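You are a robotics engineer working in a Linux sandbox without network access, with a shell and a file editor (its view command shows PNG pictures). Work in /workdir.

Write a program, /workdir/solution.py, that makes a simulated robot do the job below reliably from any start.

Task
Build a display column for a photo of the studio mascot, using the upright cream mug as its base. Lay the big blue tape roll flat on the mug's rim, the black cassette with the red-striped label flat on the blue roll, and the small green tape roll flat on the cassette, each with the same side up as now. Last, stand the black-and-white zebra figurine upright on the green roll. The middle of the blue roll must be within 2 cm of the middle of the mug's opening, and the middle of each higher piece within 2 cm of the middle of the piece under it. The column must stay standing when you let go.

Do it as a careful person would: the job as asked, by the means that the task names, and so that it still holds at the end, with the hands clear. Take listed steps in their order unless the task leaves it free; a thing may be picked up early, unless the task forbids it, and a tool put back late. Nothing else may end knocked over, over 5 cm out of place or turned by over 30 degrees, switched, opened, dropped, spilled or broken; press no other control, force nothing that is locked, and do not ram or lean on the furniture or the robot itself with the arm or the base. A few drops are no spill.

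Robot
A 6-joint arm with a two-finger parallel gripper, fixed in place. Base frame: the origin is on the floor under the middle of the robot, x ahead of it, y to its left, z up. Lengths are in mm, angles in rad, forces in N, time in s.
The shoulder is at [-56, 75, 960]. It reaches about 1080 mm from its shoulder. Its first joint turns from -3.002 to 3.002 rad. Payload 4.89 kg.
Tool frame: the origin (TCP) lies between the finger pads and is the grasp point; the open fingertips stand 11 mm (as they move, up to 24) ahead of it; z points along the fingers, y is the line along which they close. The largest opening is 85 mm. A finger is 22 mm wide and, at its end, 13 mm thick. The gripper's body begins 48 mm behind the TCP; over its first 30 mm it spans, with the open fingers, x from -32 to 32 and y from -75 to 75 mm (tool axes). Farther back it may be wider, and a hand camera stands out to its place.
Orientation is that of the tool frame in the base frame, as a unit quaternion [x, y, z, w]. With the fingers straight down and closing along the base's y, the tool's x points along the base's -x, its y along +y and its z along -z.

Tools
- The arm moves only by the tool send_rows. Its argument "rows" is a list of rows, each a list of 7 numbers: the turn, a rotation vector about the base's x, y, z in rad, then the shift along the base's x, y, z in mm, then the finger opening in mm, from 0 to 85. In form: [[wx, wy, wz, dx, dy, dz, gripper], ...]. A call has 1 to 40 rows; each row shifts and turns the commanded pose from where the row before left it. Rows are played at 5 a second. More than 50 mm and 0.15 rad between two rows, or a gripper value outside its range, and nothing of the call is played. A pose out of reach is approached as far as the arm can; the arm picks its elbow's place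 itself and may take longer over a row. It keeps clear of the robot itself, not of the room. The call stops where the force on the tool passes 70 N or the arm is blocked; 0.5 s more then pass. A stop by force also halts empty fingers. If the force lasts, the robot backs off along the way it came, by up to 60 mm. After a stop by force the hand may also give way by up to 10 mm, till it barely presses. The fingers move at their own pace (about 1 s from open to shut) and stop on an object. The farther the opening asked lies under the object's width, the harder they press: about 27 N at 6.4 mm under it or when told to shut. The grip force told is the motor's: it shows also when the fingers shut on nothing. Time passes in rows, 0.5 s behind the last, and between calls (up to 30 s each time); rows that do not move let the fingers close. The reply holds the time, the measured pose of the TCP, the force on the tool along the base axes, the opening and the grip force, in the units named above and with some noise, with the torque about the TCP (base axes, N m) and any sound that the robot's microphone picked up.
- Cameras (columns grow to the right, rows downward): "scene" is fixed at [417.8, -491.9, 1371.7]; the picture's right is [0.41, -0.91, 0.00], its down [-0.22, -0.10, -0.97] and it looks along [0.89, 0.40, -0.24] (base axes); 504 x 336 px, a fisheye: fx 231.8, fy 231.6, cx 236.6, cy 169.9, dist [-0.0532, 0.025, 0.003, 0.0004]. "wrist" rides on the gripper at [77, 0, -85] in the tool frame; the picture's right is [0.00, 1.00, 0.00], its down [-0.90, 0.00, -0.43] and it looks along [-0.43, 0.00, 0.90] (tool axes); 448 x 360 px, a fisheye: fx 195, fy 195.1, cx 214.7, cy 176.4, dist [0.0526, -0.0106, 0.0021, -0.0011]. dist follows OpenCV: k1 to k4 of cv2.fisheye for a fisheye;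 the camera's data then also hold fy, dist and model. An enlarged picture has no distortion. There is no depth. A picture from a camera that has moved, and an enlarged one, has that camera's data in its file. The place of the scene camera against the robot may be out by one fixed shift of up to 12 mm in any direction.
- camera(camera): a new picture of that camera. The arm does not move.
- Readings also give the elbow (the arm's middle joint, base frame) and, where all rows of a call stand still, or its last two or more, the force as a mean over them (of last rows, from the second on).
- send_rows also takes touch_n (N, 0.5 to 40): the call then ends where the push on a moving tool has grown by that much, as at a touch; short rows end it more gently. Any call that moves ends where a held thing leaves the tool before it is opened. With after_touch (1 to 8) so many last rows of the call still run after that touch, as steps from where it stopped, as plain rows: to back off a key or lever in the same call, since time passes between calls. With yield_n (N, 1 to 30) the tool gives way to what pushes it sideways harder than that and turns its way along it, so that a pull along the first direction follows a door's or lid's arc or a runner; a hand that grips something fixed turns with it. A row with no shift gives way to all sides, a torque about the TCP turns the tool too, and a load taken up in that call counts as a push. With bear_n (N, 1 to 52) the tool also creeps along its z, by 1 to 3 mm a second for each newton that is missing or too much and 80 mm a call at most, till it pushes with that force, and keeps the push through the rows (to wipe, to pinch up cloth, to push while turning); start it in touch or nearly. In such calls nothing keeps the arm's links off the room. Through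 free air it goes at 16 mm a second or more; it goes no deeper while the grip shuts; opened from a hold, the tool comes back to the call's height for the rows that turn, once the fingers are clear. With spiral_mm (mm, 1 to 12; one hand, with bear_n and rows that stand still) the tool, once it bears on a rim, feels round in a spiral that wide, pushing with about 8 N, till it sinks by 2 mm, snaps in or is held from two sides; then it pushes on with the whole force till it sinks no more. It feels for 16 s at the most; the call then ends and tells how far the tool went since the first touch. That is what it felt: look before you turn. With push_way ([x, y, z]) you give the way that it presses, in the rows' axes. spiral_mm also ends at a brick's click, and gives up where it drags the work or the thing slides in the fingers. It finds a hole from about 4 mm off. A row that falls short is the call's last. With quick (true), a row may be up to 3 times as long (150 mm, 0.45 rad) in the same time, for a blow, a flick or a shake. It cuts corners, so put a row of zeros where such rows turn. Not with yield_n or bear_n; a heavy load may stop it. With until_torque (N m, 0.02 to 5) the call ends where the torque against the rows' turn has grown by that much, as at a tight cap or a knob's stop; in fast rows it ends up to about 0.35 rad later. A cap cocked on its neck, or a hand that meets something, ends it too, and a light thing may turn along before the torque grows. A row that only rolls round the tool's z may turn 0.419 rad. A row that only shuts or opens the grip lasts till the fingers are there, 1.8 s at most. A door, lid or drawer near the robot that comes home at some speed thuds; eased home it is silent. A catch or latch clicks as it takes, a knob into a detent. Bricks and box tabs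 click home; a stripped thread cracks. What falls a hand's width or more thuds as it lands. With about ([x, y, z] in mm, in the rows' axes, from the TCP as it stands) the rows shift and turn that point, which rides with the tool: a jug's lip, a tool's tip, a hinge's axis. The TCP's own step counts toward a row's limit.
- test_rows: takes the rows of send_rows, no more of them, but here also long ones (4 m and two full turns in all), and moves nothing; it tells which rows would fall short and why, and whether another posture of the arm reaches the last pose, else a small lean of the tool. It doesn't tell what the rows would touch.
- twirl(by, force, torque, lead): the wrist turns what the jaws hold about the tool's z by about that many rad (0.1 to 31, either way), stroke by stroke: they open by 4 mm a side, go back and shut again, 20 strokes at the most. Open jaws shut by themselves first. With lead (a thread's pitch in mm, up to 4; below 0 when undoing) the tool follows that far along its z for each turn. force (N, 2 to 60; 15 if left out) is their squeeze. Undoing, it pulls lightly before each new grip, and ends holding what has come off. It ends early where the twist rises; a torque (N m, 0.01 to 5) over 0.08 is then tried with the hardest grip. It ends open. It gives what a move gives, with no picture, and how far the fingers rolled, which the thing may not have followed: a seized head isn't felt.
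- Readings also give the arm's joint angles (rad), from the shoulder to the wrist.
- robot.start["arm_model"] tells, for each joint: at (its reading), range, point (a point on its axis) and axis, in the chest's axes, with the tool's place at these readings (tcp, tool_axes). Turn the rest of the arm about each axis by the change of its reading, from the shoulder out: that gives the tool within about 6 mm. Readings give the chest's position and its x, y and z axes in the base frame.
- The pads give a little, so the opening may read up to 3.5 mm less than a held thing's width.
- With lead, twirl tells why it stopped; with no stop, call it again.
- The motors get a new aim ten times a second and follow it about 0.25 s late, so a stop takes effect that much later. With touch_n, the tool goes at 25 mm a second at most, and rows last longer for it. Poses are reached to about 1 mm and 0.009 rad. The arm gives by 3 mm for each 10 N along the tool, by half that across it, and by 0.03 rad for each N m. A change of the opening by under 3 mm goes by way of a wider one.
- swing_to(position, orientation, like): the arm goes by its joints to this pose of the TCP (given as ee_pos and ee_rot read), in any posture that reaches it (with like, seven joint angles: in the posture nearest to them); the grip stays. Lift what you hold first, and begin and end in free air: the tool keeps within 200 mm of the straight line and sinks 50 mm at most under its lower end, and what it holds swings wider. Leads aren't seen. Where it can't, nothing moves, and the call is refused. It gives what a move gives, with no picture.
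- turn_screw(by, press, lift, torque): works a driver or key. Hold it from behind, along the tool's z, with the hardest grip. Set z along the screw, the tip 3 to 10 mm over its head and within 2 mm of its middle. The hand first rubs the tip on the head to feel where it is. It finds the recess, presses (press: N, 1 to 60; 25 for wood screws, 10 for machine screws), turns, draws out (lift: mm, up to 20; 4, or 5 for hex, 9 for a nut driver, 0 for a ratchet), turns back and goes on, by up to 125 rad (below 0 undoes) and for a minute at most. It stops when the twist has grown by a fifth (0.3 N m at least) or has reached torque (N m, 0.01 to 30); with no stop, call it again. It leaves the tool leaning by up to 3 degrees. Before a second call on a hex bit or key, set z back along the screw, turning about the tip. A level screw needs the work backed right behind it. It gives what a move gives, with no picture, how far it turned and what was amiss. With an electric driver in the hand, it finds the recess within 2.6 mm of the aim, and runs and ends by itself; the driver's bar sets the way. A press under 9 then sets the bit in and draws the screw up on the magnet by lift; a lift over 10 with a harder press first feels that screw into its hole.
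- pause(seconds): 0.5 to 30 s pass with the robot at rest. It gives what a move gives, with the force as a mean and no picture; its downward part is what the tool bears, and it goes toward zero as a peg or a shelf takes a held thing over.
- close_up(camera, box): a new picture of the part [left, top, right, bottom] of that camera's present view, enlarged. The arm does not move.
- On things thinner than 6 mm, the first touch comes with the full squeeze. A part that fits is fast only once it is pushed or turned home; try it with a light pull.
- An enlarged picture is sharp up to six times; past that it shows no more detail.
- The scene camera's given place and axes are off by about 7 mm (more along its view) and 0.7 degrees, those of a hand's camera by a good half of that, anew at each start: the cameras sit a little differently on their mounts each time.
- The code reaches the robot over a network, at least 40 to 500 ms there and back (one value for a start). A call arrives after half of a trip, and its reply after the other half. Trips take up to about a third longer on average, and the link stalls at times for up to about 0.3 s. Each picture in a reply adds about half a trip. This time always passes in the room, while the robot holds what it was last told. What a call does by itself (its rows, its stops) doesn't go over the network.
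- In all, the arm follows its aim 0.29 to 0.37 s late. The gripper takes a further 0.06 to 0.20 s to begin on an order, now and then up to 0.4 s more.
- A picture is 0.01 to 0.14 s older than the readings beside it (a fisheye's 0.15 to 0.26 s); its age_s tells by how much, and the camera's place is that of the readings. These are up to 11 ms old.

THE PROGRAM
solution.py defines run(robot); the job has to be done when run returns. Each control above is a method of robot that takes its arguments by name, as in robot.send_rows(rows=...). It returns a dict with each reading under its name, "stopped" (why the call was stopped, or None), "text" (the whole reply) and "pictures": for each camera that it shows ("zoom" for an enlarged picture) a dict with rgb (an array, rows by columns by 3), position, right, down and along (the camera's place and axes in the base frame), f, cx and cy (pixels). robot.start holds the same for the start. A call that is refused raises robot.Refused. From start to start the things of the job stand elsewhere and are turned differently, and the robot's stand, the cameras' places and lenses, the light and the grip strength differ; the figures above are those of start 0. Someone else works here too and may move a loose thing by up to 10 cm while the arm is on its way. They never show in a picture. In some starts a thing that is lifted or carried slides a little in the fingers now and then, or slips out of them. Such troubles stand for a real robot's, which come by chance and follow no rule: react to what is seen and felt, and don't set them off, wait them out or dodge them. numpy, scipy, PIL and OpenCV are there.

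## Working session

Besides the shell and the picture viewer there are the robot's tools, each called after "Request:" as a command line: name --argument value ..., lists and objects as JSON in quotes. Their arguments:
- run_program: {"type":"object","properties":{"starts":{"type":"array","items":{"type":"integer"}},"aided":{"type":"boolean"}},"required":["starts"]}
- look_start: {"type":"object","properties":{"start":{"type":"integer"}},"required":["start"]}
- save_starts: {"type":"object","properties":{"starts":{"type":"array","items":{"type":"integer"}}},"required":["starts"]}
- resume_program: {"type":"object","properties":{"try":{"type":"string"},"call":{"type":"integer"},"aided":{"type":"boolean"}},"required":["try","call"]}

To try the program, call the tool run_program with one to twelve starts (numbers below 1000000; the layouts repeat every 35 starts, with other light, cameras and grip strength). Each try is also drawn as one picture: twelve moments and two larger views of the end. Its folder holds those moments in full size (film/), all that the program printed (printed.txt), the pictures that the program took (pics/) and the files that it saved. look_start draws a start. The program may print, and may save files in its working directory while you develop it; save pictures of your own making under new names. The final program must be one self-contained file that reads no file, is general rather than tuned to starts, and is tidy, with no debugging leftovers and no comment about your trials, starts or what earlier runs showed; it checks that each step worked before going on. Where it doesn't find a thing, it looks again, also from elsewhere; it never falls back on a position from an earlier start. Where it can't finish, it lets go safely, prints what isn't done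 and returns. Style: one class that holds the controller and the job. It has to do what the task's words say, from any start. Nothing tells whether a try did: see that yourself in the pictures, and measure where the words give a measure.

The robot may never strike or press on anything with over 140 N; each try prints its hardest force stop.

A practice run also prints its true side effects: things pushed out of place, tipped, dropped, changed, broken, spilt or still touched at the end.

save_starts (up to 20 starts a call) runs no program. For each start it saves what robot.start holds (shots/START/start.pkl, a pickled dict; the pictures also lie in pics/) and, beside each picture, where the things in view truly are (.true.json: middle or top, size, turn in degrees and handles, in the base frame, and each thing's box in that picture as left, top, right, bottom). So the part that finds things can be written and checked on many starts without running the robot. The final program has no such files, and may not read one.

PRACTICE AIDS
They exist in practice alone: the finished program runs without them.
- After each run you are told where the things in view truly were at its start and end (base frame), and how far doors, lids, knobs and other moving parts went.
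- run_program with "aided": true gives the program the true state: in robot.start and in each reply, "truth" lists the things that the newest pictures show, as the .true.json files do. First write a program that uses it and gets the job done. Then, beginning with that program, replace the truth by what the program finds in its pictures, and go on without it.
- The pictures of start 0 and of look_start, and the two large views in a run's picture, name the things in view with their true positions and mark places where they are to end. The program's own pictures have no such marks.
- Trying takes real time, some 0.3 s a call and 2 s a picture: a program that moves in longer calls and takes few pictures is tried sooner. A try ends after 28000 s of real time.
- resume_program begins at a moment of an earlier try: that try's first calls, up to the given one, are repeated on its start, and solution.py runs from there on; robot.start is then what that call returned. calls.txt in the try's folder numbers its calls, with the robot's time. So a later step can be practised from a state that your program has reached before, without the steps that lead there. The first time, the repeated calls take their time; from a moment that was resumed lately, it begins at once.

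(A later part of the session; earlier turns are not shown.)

```bash
cd /workdir && ls -la . dev src runs && cat src/00_head.py src/10_geometry.py
```

```text
.:
total 112
drwxr-xr-x  8 agent agent  4096 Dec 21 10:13 .
drwxr-xr-x 22 root  root   4096 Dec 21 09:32 ..
drwxr-xr-x  2 agent agent  4096 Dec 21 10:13 dev
drwxr-xr-x  2 agent agent  4096 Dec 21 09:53 pics
-rw-r--r--  1 agent agent  2069 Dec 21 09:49 pose.pkl
drwxr-xr-x  7 agent agent  4096 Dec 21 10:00 runs
drwxr-xr-x 37 agent agent  4096 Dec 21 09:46 shots
-rw-r--r--  1 agent agent  3788 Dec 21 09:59 solution.py
drwxr-xr-x  2 agent agent  4096 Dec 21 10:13 src
drwxr-xr-x  3 agent agent  4096 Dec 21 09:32 start0
-rw-r--r--  1 agent agent  1293 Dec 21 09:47 tab.py
-rw-r--r--  1 agent agent 57655 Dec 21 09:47 tab.txt
-rw-r--r--  1 agent agent   557 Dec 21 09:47 tab2.py
-rw-r--r--  1 agent agent  1687 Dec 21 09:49 tab3.py

dev:
total 28
drwxr-xr-x 2 agent agent 4096 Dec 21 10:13 .
drwxr-xr-x 8 agent agent 4096 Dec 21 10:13 ..
-rw-r--r-- 1 agent agent  803 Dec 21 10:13 a.py
-rw-r--r-- 1 agent agent  396 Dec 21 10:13 build.py
-rw-r--r-- 1 agent agent 2867 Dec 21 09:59 explib.py
-rw-r--r-- 1 agent agent 1618 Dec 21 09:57 room.py
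-rw-r--r-- 1 agent agent 2922 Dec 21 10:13 view.py

runs:
total 28
drwxr-xr-x 7 agent agent 4096 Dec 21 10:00 .
drwxr-xr-x 8 agent agent 4096 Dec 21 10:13 ..
drwxr-xr-x 3 agent agent 4096 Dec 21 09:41 002_start1
drwxr-xr-x 4 agent agent 4096 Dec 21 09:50 004_start0
drwxr-xr-x 4 agent agent 4096 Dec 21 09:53 005_start14
drwxr-xr-x 4 agent agent 4096 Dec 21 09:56 006_start0
drwxr-xr-x 4 agent agent 4096 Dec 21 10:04 007_start2

src:
total 40
drwxr-xr-x 2 agent agent 4096 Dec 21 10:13 .
drwxr-xr-x 8 agent agent 4096 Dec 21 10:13 ..
-rw-r--r-- 1 agent agent 3913 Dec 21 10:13 00_head.py
-rw-r--r-- 1 agent agent 9220 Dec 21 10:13 10_geometry.py
-rw-r--r-- 1 agent agent 4905 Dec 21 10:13 20_motion.py
-rw-r--r-- 1 agent agent 6481 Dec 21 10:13 30_camera.py
"""Builds the mascot column: blue roll, cassette, green roll and zebra, stacked on the mug.

The hand camera finds the desk and the things on it. Every move is checked beforehand against a box
model of the furniture, every piece is measured again in the fingers, set down by touch and looked at.
Lengths are in mm and angles in rad. Poses are 4 x 4 matrices in the base frame.
"""
import cv2
import numpy as np
from scipy.optimize import least_squares
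from scipy.spatial.transform import Rotation

UP = np.array([0.0, 0.0, 1.0])
DESK_TOP = 800.0
SHELF_FRONT = 290.0

# The furniture in the desk's own frame (origin under its front left corner, x to the back, y to the left):
# middle x, y, length, width, turn in degrees, foot, top, colour.
FURNITURE = {
    "floor": (-800, -900, 3300, 4500, 0, -10, 0, (114, 66, 36)),
    "wall": (825, -1250, 50, 3800, 0, 0, 2500, (57, 34, 19)),
    "desk": (350, -800, 700, 1600, 0, 770, 800, (175, 108, 58)),
    "piano": (110, -930, 280, 1210, 0, 660, 745, (170, 110, 65)),
    "shelf": (480, -725, 380, 1450, 0, 953, 972, (128, 69, 37)),
    "left post": (482, -9, 375, 18, 0, 800, 953, (68, 34, 15)),
    "middle post": (520, -500, 300, 30, 0, 800, 953, (96, 46, 21)),
    "rack": (585, -262, 170, 485, 0, 800, 930, (90, 55, 29)),
    "preamps": (502, -1205, 335, 450, 0, 800, 953, (114, 39, 21)),
    "recorder": (238, -67, 104, 100, -78, 800, 896, (85, 58, 38)),
    "interface": (281, -538, 164, 170, -91, 800, 860, (65, 43, 28)),
    "controller": (300, -805, 220, 340, 0, 800, 905, (56, 32, 19)),
    "keyboard": (130, -839, 115, 422, 0, 800, 817, (215, 168, 122)),
    "trackball": (162, -1135, 245, 100, 0, 800, 858, (64, 41, 26)),
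    "synth": (215, -1428, 190, 445, 0, 800, 885, (90, 45, 23)),
    "synth keys": (62, -1428, 115, 445, 0, 800, 850, (147, 110, 74)),
    "left block": (442, -131, 397, 260, -62, 972, 1064, (144, 92, 55)),
    "left speaker": (487, -130, 330, 246, -68, 1064, 1304, (70, 46, 26)),
    "left top speaker": (453, -121, 382, 220, -64, 1304, 1519, (81, 48, 27)),
    "right block": (507, -1336, 397, 260, 62, 972, 1064, (129, 84, 49)),
    "right speaker": (540, -1410, 330, 246, 58, 1064, 1304, (70, 46, 26)),
    "right top speaker": (505, -1400, 390, 230, 60, 1304, 1519, (81, 48, 27)),
    "screen": (472, -748, 55, 652, 0, 1025, 1470, (115, 125, 150)),
    "shelf clutter": (470, -730, 280, 470, 0, 972, 1005, (112, 68, 45)),
    "direct box": (327, -1040, 124, 76, -95, 972, 1013, (70, 50, 38)),
    "side table": (-675, -1950, 1350, 600, 0, 720, 750, (187, 111, 56)),
    "lamp shade": (240, 490, 150, 280, 0, 1170, 1360, (130, 85, 55)),
    "lamp pole": (260, 583, 40, 40, 0, 0, 1300, (100, 60, 35)),
}

# The things as prisms in their own frames (origin in the middle of the foot): middle, half sizes, corner radius.
SOLIDS = {
    "mug": [((0, 0, 47.5), (0, 0, 47.5), 39.0), ((55, 0, 52), (12, 0, 36), 10.0)],
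    "blue roll": [((0, 0, 12.5), (0, 0, 12.5), 56.0)],
    "cassette": [((0, 0, 4.5), (50, 32, 4.5), 0.0)],
    "green roll": [((0, 0, 9.5), (0, 0, 9.5), 31.0)],
    "zebra": [((0, 0, 22), (2, 0, 22), 23.0), ((12, 0, 65), (24, 2, 22), 12.0)],
}

# The arm: upper arm, forearm, the wrist's offset beside the arm's plane, wrist link, wrist to TCP.
UPPER_ARM, FOREARM, WRIST_SIDE, WRIST_LINK, HAND_LENGTH = 425.0, 392.0, 134.0, 100.0, 242.1


class ColumnBuilder:
    def __init__(self, robot):
        self.robot = robot
        self.reading = robot.start
        model = robot.start["arm_model"]
        self.base = np.add(model["point"][0], robot.start["chest position"])
        self.limits = np.delete(model["range"], 2, axis=0)
        self.mount = np.linalg.inv(self.tool()) @ self.camera_pose(robot.start["pictures"]["wrist"])
        self.mount_error = np.zeros(6)
        self.grip = 85.0
        self.desk = None
        self.places = {}
        self.held = None
        self.random = np.random.default_rng(0)

    # ---- Geometry

    @staticmethod
    def frame(position, turn=0.0):
        """A level pose, turned about the vertical."""
        c, s = np.cos(turn), np.sin(turn)
        return np.array([[c, -s, 0, position[0]], [s, c, 0, position[1]], [0, 0, 1, position[2]], [0, 0, 0, 1.0]])

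    @staticmethod
    def turn_of(pose):
        return np.arctan2(pose[1, 0], pose[0, 0])

    @staticmethod
    def apply(pose, points):
        return np.asarray(points) @ np.swapaxes(pose[..., :3, :3], -1, -2) + (
            pose[..., :3, 3] if pose.ndim == 2 else pose[..., None, :3, 3])

    @staticmethod
    def nudge(six):
        """The pose for a shift and a rotation vector."""
        pose = np.eye(4)
        pose[:3, :3], pose[:3, 3] = Rotation.from_rotvec(six[3:]).as_matrix(), six[:3]
        return pose

    @staticmethod
    def shifted(pose, by):
        pose = pose.copy()
        pose[..., :3, 3] += by
        return pose

    @staticmethod
    def hand_pose(position, heading, tilt):
        """Fingers down, leaning by tilt towards heading; they close along a level line across that heading."""
        heading, tilt = np.broadcast_arrays(heading, tilt)
        pose = np.zeros(heading.shape + (4, 4))
        pose[..., :3, 1] = np.stack([-np.sin(heading), np.cos(heading), 0 * tilt], -1)
        pose[..., :3, 2] = np.stack([np.sin(tilt) * np.cos(heading), np.sin(tilt) * np.sin(heading), -np.cos(tilt)], -1)
        pose[..., :3, 0] = np.cross(pose[..., :3, 1], pose[..., :3, 2])
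        pose[..., :3, 3], pose[..., 3, 3] = position, 1
        return pose

    def tool(self):
        pose = np.eye(4)
        pose[:3, :3], pose[:3, 3] = Rotation.from_quat(self.reading["ee_rot"]).as_matrix(), self.reading["ee_pos"]
        return pose

    def joints(self):
        return np.delete(self.reading["joint angles"], 2)

    def on_desk(self, points):
        """Base-frame points in the desk's frame."""
        return self.apply(np.linalg.inv(self.desk), points)

    # ---- The arm's shape and its clearance

    def forward(self, joints):
        """Tool poses and the centres of balls that cover the arm, for an array of joint angles."""
        swing, lift, bend, pitch, side, roll = np.moveaxis(joints, -1, 0)[..., None]
        ahead = np.concatenate([np.cos(swing), np.sin(swing), 0 * swing], -1)
        beside = np.cross(UP, ahead)
        elbow = self.base + UPPER_ARM * (np.sin(lift) * ahead + np.cos(lift) * UP)
        wrist = elbow + FOREARM * (np.sin(lift + bend) * ahead + np.cos(lift + bend) * UP)
        lean = lift + bend - pitch
        link = np.cos(lean) * ahead - np.sin(lean) * UP
        z = np.sin(side) * np.cross(link, -beside) + np.cos(side) * beside
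        x = -np.cos(roll) * link - np.sin(roll) * np.cross(z, link)
        knuckle = wrist + WRIST_SIDE * beside
        root = knuckle + WRIST_LINK * link
        pose = np.zeros(joints.shape[:-1] + (4, 4))
        pose[..., :3, :] = np.stack([x, np.cross(z, x), z, root + HAND_LENGTH * z], -1)
        pose[..., 3, 3] = 1
        balls = [(self.base + 138 * beside + k * (elbow - self.base), 68) for k in np.linspace(0, 1, 7)]
        balls += [(elbow + k * beside, 68) for k in (0, 70, 165)]
        balls += [(elbow + 7 * beside + k * (wrist - elbow), 46) for k in np.linspace(0.15, 1, 10)]
        balls += [(wrist + k * beside, 46) for k in (-25, 40, 70, 100)]
        balls += [(knuckle + k * link, 45) for k in (-32, 0, 33, 66)]
        balls += [(root + k * z, 43) for k in (-36, -10, 15, 40, 65, 90, 115)]
        return pose, np.stack([b[0] for b in balls], -2), np.array([b[1] for b in balls])

    def inverse(self, poses):
        """Joint angles for an array of tool poses, with the elbow up, and which poses can be reached."""
        x, z = poses[..., :3, 0], poses[..., :3, 2]
        root = poses[..., :3, 3] - HAND_LENGTH * z - self.base
        radius = np.maximum(np.hypot(root[..., 0], root[..., 1]), WRIST_SIDE)
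        swing = np.arctan2(root[..., 1], root[..., 0]) - np.arcsin(WRIST_SIDE / radius)
        ahead = np.stack([np.cos(swing), np.sin(swing), 0 * swing], -1)
        beside = np.cross(UP, ahead)
        side = np.arccos(np.clip(np.sum(z * beside, -1), -1, 1))
        link = np.cross(z, beside) / np.maximum(np.sin(side), 1e-6)[..., None]
        wrist = root - WRIST_LINK * link
        out, high = np.sum(wrist * ahead, -1), wrist[..., 2]
        cosine = (out ** 2 + high ** 2 - UPPER_ARM ** 2 - FOREARM ** 2) / (2 * UPPER_ARM * FOREARM)
        bend = np.arccos(np.clip(cosine, -1, 1))
        lift = np.arctan2(out, high) - np.arctan2(FOREARM * np.sin(bend), UPPER_ARM + FOREARM * np.cos(bend))
        pitch = lift + bend - np.arctan2(-link[..., 2], np.sum(link * ahead, -1))
        roll = np.arctan2(-np.sum(x * np.cross(z, link), -1), -np.sum(x * link, -1))
        joints = np.stack([swing, lift, bend, pitch, side, roll], -1)
        within = np.all((joints > self.limits[:, 0] + 0.04) & (joints < self.limits[:, 1] - 0.04), -1)
        return joints, within & (np.sin(side) > 0.35) & (radius > 230)

    @staticmethod
    def tip_length(opening):
        """How far the fingertips stand ahead of the TCP."""
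        return np.sqrt(57.15 ** 2 - (opening / 2 - 5.1) ** 2) - 32.6

    def hand_parts(self, opening, spacing=10):
        """Points on the surface of each part of the hand, in the tool's frame."""
        def box(*spans):
            axes = [np.linspace(low, high, int(abs(high - low) / spacing) + 2) for low, high in spans]
            grid = np.stack(np.meshgrid(*axes, indexing="ij"), -1).reshape(-1, 3)
            return grid[np.any(np.isclose(grid[..., None], spans), axis=(1, 2))]

        half, tip = opening / 2, self.tip_length(opening)
        link = box((-20, 20), (-7, 7), (0, 1))
        link = np.concatenate([link * [1, 1, 0] + [0, 13 + k * (half - 8), -81 + k * (tip + 44)]
                               for k in np.linspace(0, 1, 6)])
        side = [box((-11, 11), (half, half + 7.5), (tip - 37, tip)),
                box((-11, 11), (half + 7.5, half + 13), (tip - 37, tip - 5)),
                box((-11, 11), (half, half + 30), (tip - 56, tip - 37)),
                box((-11, 11), (58, 75), (-96, -30)), link]
        camera = self.apply(self.mount, box((-17, 17), (-15, 15), (-30, 0)))
        return side + [part * [1, -1, 1] for part in side] + [
            box((-22, 22), (-42, 42), (-100, -46)), box((-59, -35), (-18, 18), (-123, -86)),
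            box((38, 75), (-8, 8), (-128, -105)), camera]

    def obstacles(self, without=()):
        """Upright prisms with rounded corners: pose, half sizes, corner radius."""
        found = [(self.desk @ self.frame([x, y, (foot + top) / 2], np.radians(turn)),
                  np.array([length, width, top - foot]) / 2, 0.0)
                 for name, (x, y, length, width, turn, foot, top, _) in FURNITURE.items() if name not in without]
        for name, pose in self.places.items():
            if name not in without:
                found += [(pose @ self.frame(middle), np.array(half, float), radius)
                          for middle, half, radius in SOLIDS[name]]
        return found

    def gap(self, points, radii, obstacles, enough):
        """For each set of balls, the smallest distance to an obstacle; no more than enough."""
        middle = (points.min(-2) + points.max(-2)) / 2
        bound = (np.linalg.norm(points - middle[:, None], axis=-1) + radii).max(-1)
        smallest = np.full(len(points), float(enough))

        def distance(at, pose, half, radius):
            local = np.abs((at - pose[:3, 3]) @ pose[:3, :3]) - half
            flat = np.hypot(np.maximum(local[..., 0], 0), np.maximum(local[..., 1], 0)) - radius
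            flat += np.minimum(np.maximum(local[..., 0], local[..., 1]), 0)
            return (np.hypot(np.maximum(flat, 0), np.maximum(local[..., 2], 0))
                    + np.minimum(np.maximum(flat, local[..., 2]), 0))

        for obstacle in obstacles:
            near = distance(middle, *obstacle) - bound < smallest
            if near.any():
                smallest[near] = np.minimum(smallest[near], (distance(points[near], *obstacle) - radii).min(-1))
        return smallest

    def clearance(self, joints, opening=None, without=(), enough=40, spacing=10):
        """Room around the arm, the hand and what it holds, for each row of joint angles."""
        poses, balls, radii = self.forward(joints)
        hand = self.hand_parts(self.grip if opening is None else opening, spacing)
        if self.held:
            hand.append(self.apply(self.held[1], self.outline(self.held[0])))
        arm = self.gap(balls, radii, self.obstacles(), enough)
        return np.minimum(arm, self.gap(self.apply(poses, np.concatenate(hand)), 0, self.obstacles(without), enough))

    @staticmethod
    def outline(name):
        """Points around a thing's solids, in its own frame."""
        angles = np.linspace(0, 2 * np.pi, 24, endpoint=False) + 0.1
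        round_ = np.stack([np.cos(angles), np.sin(angles), 0 * angles], -1)
        return np.concatenate([middle + np.sign(round_) * half + radius * round_ + level * half[2] * UP
                               for middle, half, radius in SOLIDS[name] for level in (-1, 1)])
```

```bash
cd /workdir && cat src/20_motion.py src/30_camera.py dev/build.py dev/view.py dev/explib.py dev/a.py
```

```text
    # ---- Moving

    def send(self, poses, settle=2, **options):
        """Leads the tool from where it is through poses, a row each. Returns why it was stopped, if it was."""
        poses = [self.tool(), *poses]
        rows = [[*Rotation.from_matrix(b[:3, :3] @ a[:3, :3].T).as_rotvec().tolist(),
                 *(b - a)[:3, 3].tolist(), self.grip] for a, b in zip(poses, poses[1:])]
        rows += [[0, 0, 0, 0, 0, 0, self.grip]] * settle
        for first in range(0, len(rows), 40):
            self.reading = self.robot.send_rows(rows=rows[first:first + 40], **options)
            if self.reading["stopped"]:
                break
        return self.reading["stopped"]

    @staticmethod
    def line(start, end, step):
        """Poses along the straight way from start (left out) to end."""
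        turn = Rotation.from_matrix(end[:3, :3] @ start[:3, :3].T).as_rotvec()
        count = int(max(np.linalg.norm((end - start)[:3, 3]) / step, np.linalg.norm(turn) * 300 / step)) + 1
        shares = np.linspace(0, 1, count + 1)[1:]
        poses = start + shares[:, None, None] * (end - start)
        poses[:, :3, :3] = Rotation.from_rotvec(shares[:, None] * turn).as_matrix() @ start[:3, :3]
        return poses

    def slide(self, pose, step=15, exact=False, **options):
        """A straight move; if exact, what is missed is made up for."""
        stopped = self.send(self.line(self.tool(), pose, step), **options)
        for _ in range(3 if exact else 0):
            if stopped or np.linalg.norm((pose - self.tool())[:3, 3]) < 0.7:
                break
            stopped = self.send(self.line(self.tool(), pose, step), **options)
        return stopped

    def set_grip(self, opening):
        self.grip = float(opening)
        self.send([], settle=3)

    def joint_line(self, start, end, step):
        """Joint angles from start (left out) to end, about step mm apart at the tool."""
        poses = self.forward(np.linspace(start, end, 33))[0]
        shift = np.linalg.norm(np.diff(poses[:, :3, 3], axis=0), axis=1)
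        turn = Rotation.from_matrix(poses[1:, :3, :3] @ np.swapaxes(poses[:-1, :3, :3], 1, 2)).magnitude()
        count = int(32 * max(shift.max(), 270 * turn.max()) / step) + 1
        return np.linspace(start, end, count + 1)[1:]

    def route(self, start, goal, margin):
        """Joint-space waypoints from start to goal that keep the margin, or what the two ends allow near them."""
        ends = np.array([start, goal])
        end_poses = self.forward(ends)[0]
        end_room = self.clearance(ends, spacing=16) - 2

        def free(a, b):
            way = self.joint_line(a, b, 14)
            poses, balls, _ = self.forward(way)
            apart = np.linalg.norm(poses[:, None, :3, 3] - end_poses[:, :3, 3], axis=-1)
            needed = np.minimum(margin, (end_room + 0.15 * apart).min(1))
            off_column = np.linalg.norm(poses[:, :2, 3] - self.base[:2], axis=1).min() > 290
            return off_column and np.all(self.clearance(way, spacing=16) >= needed)

        if free(start, goal):
            return [goal]
        for spread in (1, 2, 3):
            shares = self.random.uniform(-0.1, 1.1, (300, 1)).clip(0, 1)
            poses = self.forward(start + shares * (goal - start))[0]
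            offsets = self.random.uniform([-90, -50, -10], [10, 50, 90], (300, 3)) * spread
            vias, reached = self.inverse(self.shifted(poses, offsets @ self.desk[:3, :3].T))
            vias = vias[reached]
            vias = vias[self.clearance(vias, spacing=16) >= margin]
            weights = np.array([6, 5, 3, 2, 2, 1])
            length = lambda a, b: np.linalg.norm((a - b) * weights, axis=-1)
            vias = vias[np.argsort(length(vias, start) + length(vias, goal))][::2][:40]
            from_start, to_goal = [], []
            for via in vias:
                first, second = free(start, via), free(via, goal)
                if first and second:
                    return [via, goal]
                from_start += [via] * first
                to_goal += [via] * second
            pairs = sorted(((a, b) for a in from_start for b in to_goal),
                           key=lambda p: length(start, p[0]) + length(*p) + length(p[1], goal))
            for a, b in pairs[:30]:
                if free(a, b):
                    return [a, b, goal]
        return None

    def travel(self, pose, margin=28, step=36):
        """Goes through free air to a pose. Returns why it did not get there, if it did not."""
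        goal, reached = self.inverse(pose)
        waypoints = self.route(self.joints(), goal, margin) if reached else None
        if waypoints is None:
            return "no free way"
        waypoints = [self.joints(), *waypoints]
        way = np.concatenate([self.joint_line(a, b, step) for a, b in zip(waypoints, waypoints[1:])])
        return self.send(self.forward(way)[0], settle=3)

    # ---- Pictures

    @staticmethod
    def camera_pose(picture):
        pose = np.eye(4)
        pose[:3] = np.column_stack([picture[key] for key in ("right", "down", "along", "position")])
        return pose

    def eye(self, picture, mount_error=None):
        """Where the hand camera truly was for a picture."""
        return self.camera_pose(picture) @ self.nudge(self.mount_error if mount_error is None else mount_error)

    @staticmethod
    def lens(picture, seen):
        """Pixels of points given in the camera's frame."""
        flat, depth = seen[..., :2], seen[..., 2:]
        if picture.get("model") == "fisheye":
            radius = np.linalg.norm(flat, axis=-1, keepdims=True) + 1e-9
            angle = np.arctan2(radius, depth)
            flat = flat / radius * angle * np.polyval([*picture["dist"][::-1], 1], angle ** 2)
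        else:
            flat = flat / np.maximum(depth, 1e-3)
        return flat * [picture["f"], picture.get("fy", picture["f"])] + [picture["cx"], picture["cy"]]

    def project(self, picture, points, mount_error=None):
        return self.lens(picture, self.apply(np.linalg.inv(self.eye(picture, mount_error)), points))

    @staticmethod
    def sample(image, pixels):
        flat = np.clip(pixels, -50, 2000).astype(np.float32).reshape(len(pixels), -1, 2)
        return cv2.remap(image, flat, None, cv2.INTER_LINEAR).reshape(pixels.shape[:-1] + image.shape[2:])

    def prepare(self, picture):
        """Adds a picture's colours as floats and a mask of what is neither the hand nor the lens's rim."""
        height, width = picture["rgb"].shape[:2]
        clear = np.ones((height, width), np.float32)
        if picture.get("model") == "fisheye":
            rows, columns = np.indices((height, width))
            clear[np.hypot(columns - picture["cx"], rows - picture["cy"]) > 1.13 * picture["f"]] = 0
        to_camera = np.linalg.inv(self.mount @ self.nudge(self.mount_error))
        for part in self.hand_parts(np.clip(self.reading["opening"], 0, 85))[:11]:
            seen = self.apply(to_camera, part)
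            pixels = np.clip(self.lens(picture, seen[seen[:, 2] > 8]), -5000, 5000)
            cv2.fillConvexPoly(clear, cv2.convexHull(pixels.astype(np.int32)), 0)
        grow = 2 * int(picture["f"] * 0.015) + 1
        return dict(picture, colour=picture["rgb"].astype(np.float32), clear=cv2.erode(clear, np.ones((grow, grow))))

    def look(self):
        return self.prepare(self.robot.camera(camera="wrist")["pictures"]["wrist"])

    def look_closely(self, points):
        """An enlarged picture that holds the points."""
        wide = self.robot.start["pictures"]["wrist"]
        eye = self.tool() @ self.mount @ self.nudge(self.mount_error)
        pixels = self.lens(wide, self.apply(np.linalg.inv(eye), points))
        size = np.array(wide["rgb"].shape[1::-1])
        half = np.clip(np.ptp(pixels, axis=0).max() / 2 + 4, 36, 150)
        middle = np.clip((pixels.min(0) + pixels.max(0)) / 2, half, size - half)
        box = np.concatenate([middle - half, middle + half]).round().astype(int).tolist()
        return self.prepare(self.robot.close_up(camera="wrist", box=box)["pictures"]["zoom"])

    # ---- Finding the desk

    @staticmethod
    def tones(colour):
        """Brightness and warmth, on scales that the light's strength and cast only shift."""
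        log = np.log(np.asarray(colour, np.float32) + 12)
        return np.stack([log.mean(-1), 1.5 * (log[..., 0] - log[..., 2])], -1)

    def painted(self, eyes, rays):
        """The furniture's tones along rays from each of the eyes, all in the desk's frame."""
        nearest = np.full((len(eyes), len(rays)), np.inf, np.float32)
        index = np.full(nearest.shape, -1)
        for number, (x, y, length, width, turn, foot, top, _) in enumerate(FURNITURE.values()):
            axes = self.frame([0, 0, 0], np.radians(turn))[:3, :3]
            origin = ((eyes - [x, y, (foot + top) / 2]) @ axes).astype(np.float32)
            scale = (1 / (rays @ axes + 1e-7)).astype(np.float32)
            enter, leave = np.float32(0), nearest
            for axis, size in enumerate((length, width, top - foot)):
                centre, half = np.outer(-origin[:, axis], scale[:, axis]), np.abs(scale[:, axis]) * (size / 2)
                enter, leave = np.maximum(enter, centre - half), np.minimum(leave, centre + half)
            hit = enter < leave
            nearest[hit], index[hit] = enter[hit], number
        return self.tones([box[-1] for box in FURNITURE.values()] + [(170, 115, 70)])[index]

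    def match_desk(self, picture, xs, ys, sectors):
        """Compares the view all round the camera with the furniture's, from each spot and at each turn."""
        step = 2 * np.pi / sectors
        drop, around = np.meshgrid(np.arange(0.1, 1.5, max(step, 0.04)), np.arange(sectors) * step, indexing="ij")
        rays = np.stack([np.sin(drop) * np.cos(around), np.sin(drop) * np.sin(around), -np.cos(drop)], -1)
        eye = self.eye(picture)[:3, 3]
        pixels = self.project(picture, eye + rays)
        seen = self.tones(self.sample(cv2.GaussianBlur(picture["colour"], (0, 0), 0.4 * step * picture["f"]), pixels))
        weight = (self.sample(picture["clear"], pixels) * np.sin(drop))[..., None]
        weight /= weight.sum()
        seen -= np.sum(seen * weight, (0, 1))
        seen /= np.sqrt(np.sum(seen ** 2 * weight))
        spots = np.array([[x, y, eye[2]] for x in xs for y in ys])
        model = self.painted(spots, rays.reshape(-1, 3)).reshape((len(spots),) + seen.shape)

        def correlate(a, b):
            return np.fft.irfft((np.fft.rfft(a, axis=-2) * np.fft.rfft(b, axis=-2).conj()).sum(-3), sectors, axis=-2)

        spread = (correlate(weight, model ** 2) - correlate(weight, model) ** 2).sum(-1)
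        score = correlate(seen * weight, model).sum(-1) / np.sqrt(np.maximum(spread, 0.01))
        spot, turn = np.unravel_index(score.argmax(), score.shape)
        desk = self.frame(eye * [1, 1, 0], turn * step) @ self.frame(-spots[spot] * [1, 1, 0])
        return score.max(), spots[spot], desk

    def sight_desk(self, picture):
        """The desk's rough pose from one picture, and how well the picture bears it out."""
        _, spot, _ = self.match_desk(picture, np.arange(-700, 400, 40), np.arange(-1400, 500, 40), 90)
        score, _, desk = self.match_desk(picture, spot[0] + np.arange(-48, 49, 8), spot[1] + np.arange(-48, 49, 8), 360)
        return score, desk
import glob,sys
def text(): return ''.join(open(f).read() for f in sorted(glob.glob('/workdir/src/*.py')))
def module():
    import types; m=types.ModuleType('sol'); open('/tmp/sol.py','w').write(text()); exec(compile(text(),'/tmp/sol.py','exec'),m.__dict__); return m
if __name__=='__main__':
    open('/workdir/solution.py','w').write(text()+''.join('\n'+open(f).read() for f in sys.argv[1:]))
import numpy as np, pickle, cv2, sys
from scipy.spatial.transform import Rotation as Rot
sys.path.insert(0,'/workdir/dev')
from explib import proj
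def load(run): return pickle.load(open(f'/workdir/runs/{run}/log.pkl','rb'))
def rect(c,O,U,V,ur,vr,s=2.5,grid=20):
    u=np.arange(ur[0],ur[1],1/s); v=np.arange(vr[0],vr[1],1/s)
    uu,vv=np.meshgrid(u,v); P=np.array(O,float)+uu[...,None]*np.array(U,float)+vv[...,None]*np.array(V,float)
    q=proj(c,P).astype(np.float32)
    im=cv2.remap(c['rgb'][...,::-1].copy(),q[...,0],q[...,1],cv2.INTER_CUBIC)
    if grid:
        ov=im.copy()
        for a in range(int(np.ceil(ur[0]/grid))*grid,int(ur[1]),grid):
            X=int((a-ur[0])*s); cv2.line(ov,(X,0),(X,im.shape[0]),(0,255,0),1)
        for a in range(int(np.ceil(vr[0]/grid))*grid,int(vr[1]),grid):
            Y=int((a-vr[0])*s); cv2.line(ov,(0,Y),(im.shape[1],Y),(0,255,0),1)
        im=cv2.addWeighted(im,0.75,ov,0.25,0)
        for a in range(int(np.ceil(ur[0]/grid/2))*grid*2,int(ur[1]),grid*2): cv2.putText(im,str(a),(int((a-ur[0])*s),12),0,0.4,(0,255,255),1)
        for a in range(int(np.ceil(vr[0]/grid/2))*grid*2,int(vr[1]),grid*2): cv2.putText(im,str(a),(0,int((a-vr[0])*s)),0,0.4,(0,255,255),1)
    return im
def gam(im,g=0.6): return (255*(im/255.)**g).astype(np.uint8)
def sheet(ims,n,path):
    H=max(i.shape[0] for i in ims); W=max(i.shape[1] for i in ims)
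    ims=[np.pad(i,((0,H-i.shape[0]),(0,W-i.shape[1]),(0,0))) for i in ims]
    while len(ims)%n: ims.append(np.zeros_like(ims[0]))
    cv2.imwrite(path,np.vstack([np.hstack(ims[i:i+n]) for i in range(0,len(ims),n)]))
def rays(c,uv):
    uv=np.atleast_2d(np.array(uv,float)); x=(uv[:,0]-c['cx'])/c['f']; y=(uv[:,1]-c['cy'])/c.get('fy',c['f'])
    if c.get('model')=='fisheye':
        t=np.hypot(x,y); th=t.copy(); k=c['dist']
        for i in range(10): th=t/(1+k[0]*th**2+k[1]*th**4+k[2]*th**6+k[3]*th**8)
        d=np.c_[np.sin(th)*x/t,np.sin(th)*y/t,np.cos(th)]
    else: d=np.c_[x,y,np.ones(len(x))]
    d=d@np.array([c['right'],c['down'],c['along']]); return d/np.linalg.norm(d,axis=1)[:,None]
POSE=pickle.load(open('/workdir/pose.pkl','rb'))
def todesk(c,s):
    th,t=POSE[s]; R=Rot.from_euler('z',-th,degrees=True).as_matrix(); c=dict(c)
    c['position']=R@(c['position']-np.r_[t,0])
    for k in('right','down','along'): c[k]=R@c[k]
    return c
def start(s): return pickle.load(open(f'/workdir/shots/{s}/start.pkl','rb'))
def tri(obs):
    A=np.zeros((3,3));b=np.zeros(3)
    for c,uv in obs:
        d=rays(c,uv)[0]; M=np.eye(3)-np.outer(d,d); A+=M; b+=M@c['position']
    P=np.linalg.solve(A,b); return np.round(P),[round(float(np.linalg.norm(proj(c,P)-uv)),1) for c,uv in obs]
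import types
def fake(S,st):
    return S.ColumnBuilder(types.SimpleNamespace(start=st))
def truedesk(s):
    th,t=POSE[s%35]; a=np.radians(th); M=np.eye(4); M[:2,:2]=[[np.cos(a),-np.sin(a)],[np.sin(a),np.cos(a)]]; M[:2,3]=t+M[:2,:2]@[450,650]; return M
import numpy as np, pickle, time
from scipy.spatial.transform import Rotation as Rot
LOG=[]
def keep(tag,r):
    LOG.append((tag,r)); pickle.dump(LOG,open('log.pkl','wb'))
def tool(yaw,tilt=0,roll=0):
    return (Rot.from_euler('z',yaw,degrees=True)*Rot.from_euler('y',-tilt,degrees=True)*Rot.from_quat([0,1,0,0])*Rot.from_euler('z',roll,degrees=True))
class X:
    def __init__(s,robot):
        s.r=robot; s.last=robot.start; s.p=np.array(robot.start['ee_pos'],float); s.R=Rot.from_quat(robot.start['ee_rot']); s.g=85
        keep('start',robot.start)
    def go(s,p=None,R=None,g=None,step=40,tag='go',hold=2,**kw):
        p=s.p if p is None else np.array(p,float); R=s.R if R is None else R
        if g is not None: s.g=g
        d=p-s.p; w=(R*s.R.inv()).as_rotvec()
        n=int(max(1,np.ceil(np.linalg.norm(d)/step),np.ceil(np.linalg.norm(w)/0.13)))
        rows=[[*map(float,w/n),*map(float,d/n),s.g]]*n+[[0,0,0,0,0,0,s.g]]*hold
        t=time.time()
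        r=s.r.send_rows(rows=rows,**kw); s.last=r
        print(tag,p,r['ee_pos'],r['opening'],r['stopped'])
        s.p,s.R=p,R
        if r['stopped']: s.p=np.array(r['ee_pos'],float); s.R=Rot.from_quat(r['ee_rot'])
        keep(tag,r); return r
    def cam(s,c='wrist',tag='cam'):
        r=s.r.camera(camera=c); keep(tag,r); return r
    def zoom(s,box,c='wrist',tag='zoom'):
        t=time.time(); r=s.r.close_up(camera=c,box=box); keep(tag,r); return r
def proj(c,P):
    d=np.asarray(P,float)-c['position']; x,y,z=d@c['right'],d@c['down'],d@c['along']
    if c.get('model')=='fisheye':
        r=np.hypot(x,y); th=np.arctan2(r,z); k=c['dist']; t=th*(1+k[0]*th**2+k[1]*th**4+k[2]*th**6+k[3]*th**8)
        return np.stack([c['cx']+c['f']*t*x/np.maximum(r,1e-9),c['cy']+c['fy']*t*y/np.maximum(r,1e-9)],-1)
    return np.stack([c['cx']+c['f']*x/z,c['cy']+c['f']*y/z],-1)
def zoomat(x,P,rad,c='wrist',tag='zoom',cam=None):
    if cam is None: cam=x.cam(c,tag+'_full')['pictures'][c]
    P=np.array(P,float); uv=proj(cam,P); h=cam['f']*rad/np.linalg.norm(P-cam['position'])
    H,W=cam['rgb'].shape[:2]
    b=[int(max(0,uv[0]-h)),int(max(0,uv[1]-h)),int(min(W,uv[0]+h)),int(min(H,uv[1]+h))]
    try: return x.zoom(b,c,tag)
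    except Exception as e: print('zoomfail',b,e)
def sync(x):
    x.p=np.array(x.last['ee_pos'],float); x.R=Rot.from_quat(x.last['ee_rot'])
def exact(x,p,R,g=None,n=2,tag='ex'):
    sync(x); x.go(p,R,g,tag=tag)
    for i in range(n): sync(x); x.go(p,R,g,tag=tag,hold=1)
def touch(x,d,step=1.0,n=40,F=3,tag='touch'):
    d=np.array(d,float)
    for k in range(4):
        r=x.r.send_rows(rows=[[0,0,0,*map(float,d*step),x.g]]*n,touch_n=F); x.last=r
        if r['stopped']: break
    r2=x.r.pause(seconds=0.5); x.last=r2
    print(tag,r['stopped'],r['ee_pos'],r2['ee_pos'],r2['ee_rot'],'F',r2['mean force'],'T',r2['ft_torque'],r2['opening']); keep(tag,r); keep(tag+'p',r2); sync(x)
from view import *
import build,time
S=build.module()
L=load('006_start0'); b=fake(S,L[0][1]); E=[]
for t,r in L:
    if 'joint angles' in r:
        b.reading=r; P=b.forward(b.joints())[0]; q,ok=b.inverse(b.tool()); E.append([np.abs(P-b.tool())[:3,3].max(),np.abs(P-b.tool())[:3,:3].max(),np.abs(q-b.joints()).max()])
print(np.round(np.max(E,0),3),np.round(np.median(E,0),3))
for s in range(35):
    st=start(s); b=fake(S,st); t=time.time(); sc,D=b.sight_desk(b.prepare(st['pictures']['wrist']))
    rb=np.linalg.inv(D)[:2,3]+[450,650]
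    if s in POSE:
        X=np.linalg.inv(truedesk(s))@D; e=b.apply(X,[200,-350,0])-[200,-350,0]
        print(s,round(sc,2),np.round(e[:2]),round(np.degrees(b.turn_of(X)),1),round(time.time()-t,1))
    else: print(s,round(sc,2),'robot',rb,np.degrees(b.turn_of(D)))
```

View /workdir/start0/pics/000_wrist.png

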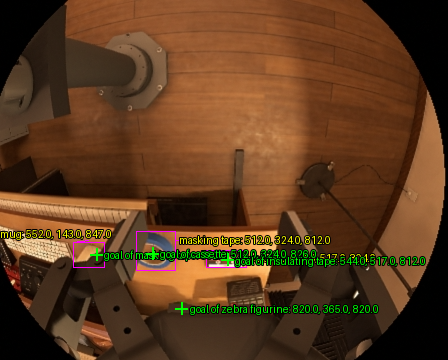

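View /workdir/start0/pics/000_scene.png

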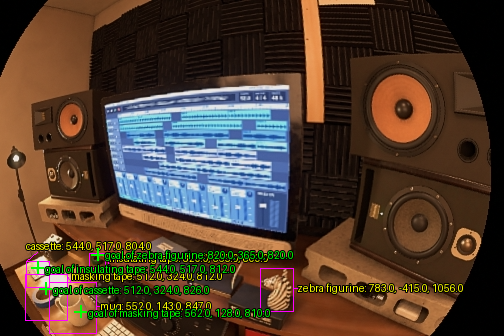

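```bash
cd /workdir && cat tab3.py && python3 tab3.py
```

```text
import pickle, json, numpy as np
names=['mug','masking tape','cassette','insulating tape']
def R(a): a=np.radians(a); return np.array([[np.cos(a),-np.sin(a)],[np.sin(a),np.cos(a)]])
TT={}
for s in range(35):
    T={}
    for c in('scene','wrist'):
        for t in json.load(open(f'shots/{s}/pics/000_{c}.true.json'))['things']: T.setdefault(t['name'],t)
    TT[s]=T
fixed={'zebra figurine':dict(p=np.array([783.,-415.]),t=None)}
pose={}
for it in range(4):
  for s,T in TT.items():
    th=(T['cassette']['yaw']+90+180)%360-180
    if s not in pose:
        for n in T:
            if n in fixed:
                pose[s]=(th,np.array(T[n]['centre'][:2])-R(th)@fixed[n]['p']);break
    if s in pose:
        for n in T:
            if n not in names and n not in fixed:
                fixed[n]=dict(p=R(-th)@(np.array(T[n]['centre'][:2])-pose[s][1]),t=T[n],th=th)
for s in range(35):
    if s not in pose: print(s,'?');continue
    th,t=pose[s]; z=R(th)@fixed['zebra figurine']['p']+t
    D=lambda p:np.round(R(-th)@(np.array(p[:2])-t)).astype(int)
    d=pickle.load(open(f'shots/{s}/start.pkl','rb'))
    print(s,th,'robot',D([0,0]),'J1',D([60,0]),'zdist',round(np.hypot(*(z-[60,0]))),'ee',D(d['ee_pos']),round(d['ee_pos'][2]),*[f"{n[:4]}{D(TT[s][n]['centre'])}" for n in names if n in TT[s]])
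for n,f in fixed.items():
    if f['t'] and 'key' not in n: print(n,np.round(f['p']),f['t']['centre'][2],f['t'].get('size'),f['t'].get('yaw',0)-f['th'],f['t'].get('foot_top_z'))
pickle.dump(pose,open('pose.pkl','wb'))
print({(s:=None) or str({k:v for k,v in pickle.load(open(f'shots/{i}/start.pkl','rb'))['pictures']['wrist'].items() if k in('f','cx','cy','dist','fy')}) for i in range(35)})
0 0.0 robot [0 0] J1 [60  0] zdist 834 ee [214 484] 1072 mug[552 143] mask[512 324] cass[544 517] insu[820 365]
1 ?
2 0.0 robot [ -1 501] J1 [ 59 501] zdist 1167 ee [498 316] 1085 mug[547 146] mask[614 438] cass[499 501] insu[802 336]
3 -45.0 robot [   0 -200] J1 [  42 -158] zdist 784 ee [202 229] 1279 mug[504 164] mask[539 341] cass[563 474] insu[695 328]
4 -45.0 robot [ 50 150] J1 [ 92 192] zdist 920 ee [524 158] 1299 mug[503 148] mask[569 308] cass[579 510] insu[769 475]
5 -45.0 robot [   0 -200] J1 [  42 -158] zdist 784 ee [ 457 -168] 1212 mug[687 291] mask[539 310] cass[528 498] insu[712 402]
6 -45.0 robot [-51 550] J1 [ -8 593] zdist 1281 ee [463 247] 1098 mug[577 139] mask[647 337] cass[578 514] insu[797 472]
7 -45.0 robot [ -50 -200] J1 [  -8 -158] zdist 831 ee [497 -76] 1221 mug[502 173] mask[543 322] cass[559 464] insu[663 269]
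8 -45.0 robot [-150  250] J1 [-108  292] zdist 1137 ee [210 -49] 1104 mug[506 197] mask[510 370] cass[643 308]
9 0.0 robot [-100 -100] J1 [ -40 -100] zdist 881 ee [110 348] 1239 mug[542 145] mask[540 310] cass[495 434] insu[782 367]
10 -45.0 robot [   0 -200] J1 [  42 -158] zdist 784 ee [ 381 -273] 1310 mug[528 149] mask[540 291] cass[493 435] insu[726 368]
11 -45.0 robot [  49 -200] J1 [  91 -158] zdist 738 ee [359 205] 1214 mug[522 157] mask[518 315] cass[525 474] insu[711 424]
12 ?
13 0.0 robot [ 50 651] J1 [110 651] zdist 1260 ee [487 261] 1086 mug[533 147] mask[654 435] cass[507 429] insu[802 518]
14 -45.0 robot [   0 -200] J1 [  42 -158] zdist 784 ee [316  25] 1299 mug[525 163] mask[504 327] cass[497 468] insu[644 438]
15 0.0 robot [ 49 150] J1 [109 150] zdist 879 ee [490 -94] 1251 mug[560 130] mask[518 302] cass[634 414] insu[756 378]
16 -45.0 robot [  -1 -150] J1 [  41 -107] zdist 803 ee [380 -77] 1303 mug[556 113] mask[511 286] cass[498 417] insu[691 330]
17 -90.0 robot [-101  101] J1 [-101  161] zdist 1055 ee [453 189] 1087 mug[548 169] mask[608 389] cass[480 439] insu[803 354]
18 -45.0 robot [ -50 -200] J1 [  -8 -158] zdist 831 ee [ 430 -238] 1248 mug[536 161] mask[540 310] cass[589 437] insu[738 269]
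19 0.0 robot [-101  300] J1 [-41 300] zdist 1091 ee [402   6] 1046 mug[523 117] mask[588 294] cass[512 444] insu[830 301]
20 -45.0 robot [   0 -200] J1 [  42 -158] zdist 784 ee [252  95] 1310 mug[540 148] mask[509 313] cass[633 435] insu[517 513]
21 0.0 robot [ 49 450] J1 [109 450] zdist 1097 ee [653 429] 1135 mug[560 151] mask[544 295] cass[637 443] insu[842 328]
22 -45.0 robot [-51 650] J1 [ -9 693] zdist 1361 ee [329 436] 1142 mug[552 190] mask[503 502] cass[649 356] insu[818 379]
23 0.0 robot [0 0] J1 [60  0] zdist 834 ee [581 184] 1046 mug[689 277] mask[544 201] cass[520 458] insu[811 435]
24 -45.0 robot [ -51 -250] J1 [  -8 -208] zdist 818 ee [284 175] 1211 mug[535 158] mask[514 290] cass[532 491] insu[673 296]
25 -90.0 robot [-101  100] J1 [-101  160] zdist 1055 ee [500 308] 1039 mug[526 109] mask[525 292] cass[530 489] insu[810 420]
26 -45.0 robot [  50 -150] J1 [  92 -107] zdist 756 ee [ 524 -141] 1301 mug[516 135] mask[535 303] cass[619 435] insu[680 275]
27 45.0 robot [-101  299] J1 [-58 257] zdist 1077 ee [422  -2] 1145 mug[512 129] mask[526 277] cass[575 477] insu[845 268]
28 -45.0 robot [  49 -200] J1 [  91 -158] zdist 738 ee [306 217] 1215 mug[538 168] mask[541 326] cass[572 473] insu[669 465]
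29 0.0 robot [150 750] J1 [210 750] zdist 1298 ee [662 713] 1135 mug[521 112] mask[505 293] cass[633 338] insu[786 358]
30 0.0 robot [-101    0] J1 [-41   0] zdist 923 ee [455 -69] 1087 mug[554 121] mask[513 281] cass[556 449] insu[814 245]
31 -45.0 robot [  -1 -150] J1 [  41 -107] zdist 803 ee [325  61] 1291 mug[570 112] mask[533 236] cass[480 422] insu[701 436]
32 0.0 robot [  -1 -150] J1 [  59 -150] zdist 771 ee [223 268] 1215 mug[552 130] mask[515 309] cass[537 468] insu[739 380]
33 -45.0 robot [ 50 150] J1 [ 92 192] zdist 920 ee [382 484] 1237 mug[531 173] mask[540 310] cass[556 482] insu[754 454]
34 45.0 robot [  0 100] J1 [42 57] zdist 879 ee [514  40] 1215 mug[531 146] mask[529 289] cass[556 518] insu[774 270]
controller volume knob [ 697. -170.] 877.0 None 45.0 None
space bar [ 536. -106.] 807.0 None 45.0 None
controller phones knob [ 699. -119.] 875.0 None 45.0 None
interface link button [674. 172.] 836.0 None 45.0 None
interface mute button [673. 136.] 836.0 None 45.0 None
interface cut button [705. 171.] 842.0 None 45.0 None
interface phase button [704. 135.] 842.0 None 45.0 None
interface 48v button [735. 170.] 848.0 None 45.0 None
interface level dial [688.  69.] 846.0 None 45.0 None
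wooden shim [795.  85.] 973.0 [130.0, 18.0, 3.0] -104.0 [972.0, 975.0]
computer [939. -98.] 1221.0 [651.0, 250.0, 498.0] -90.0 [972.0, 1470.0]
pocket tuner [810. 476.] 1013.0 [40.0, 36.0, 38.0] -59.0 [994.0, 1032.0]
jack adapter [763. 550.] 1000.0 [13.0, 11.0, 48.0] -60.0 [994.0, 1005.0]
wooden wedge [850. 369.] 1006.0 [12.0, 62.0, 25.0] -130.0 [994.0, 1019.0]
concrete block [892. 519.] 1018.0 [397.0, 260.0, 92.0] -62.0 [972.0, 1064.0]
recorder record button [671. 542.] 875.0 None 0.0 None
recorder play button [667. 560.] 875.0 None 0.0 None
active speaker [937. 520.] 1184.0 [330.0, 246.0, 240.0] -68.0 [1064.0, 1304.0]
recorder check button [663. 578.] 875.0 None 0.0 None
recorder new button [659. 596.] 875.0 None 0.0 None
interface pad button [735. 134.] 848.0 None 0.0 None
interface input button [741.  81.] 850.0 None 0.0 None
audio interface [731. 112.] 830.0 [164.0, 170.0, 60.0] -91.0 [800.0, 860.0]
recorder power button [656. 614.] 875.0 None 0.0 None
portable recorder [688. 583.] 848.0 [104.0, 100.0, 96.0] -78.0 [800.0, 896.0]
passive speaker [903. 529.] 1411.0 [382.0, 220.0, 215.0] -64.0 [1304.0, 1519.0]
controller trim a knob [693. -37.] 869.0 None -45.0 None
leather pick pouch [854.  98.] 982.0 [36.0, 62.0, 19.0] -172.0 [972.0, 991.0]
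{"{'f': 195.0, 'cx': 214.7, 'cy': 176.4, 'fy': 195.1, 'dist': array([ 0.0526, -0.0106,  0.0021, -0.0011])}"}
```

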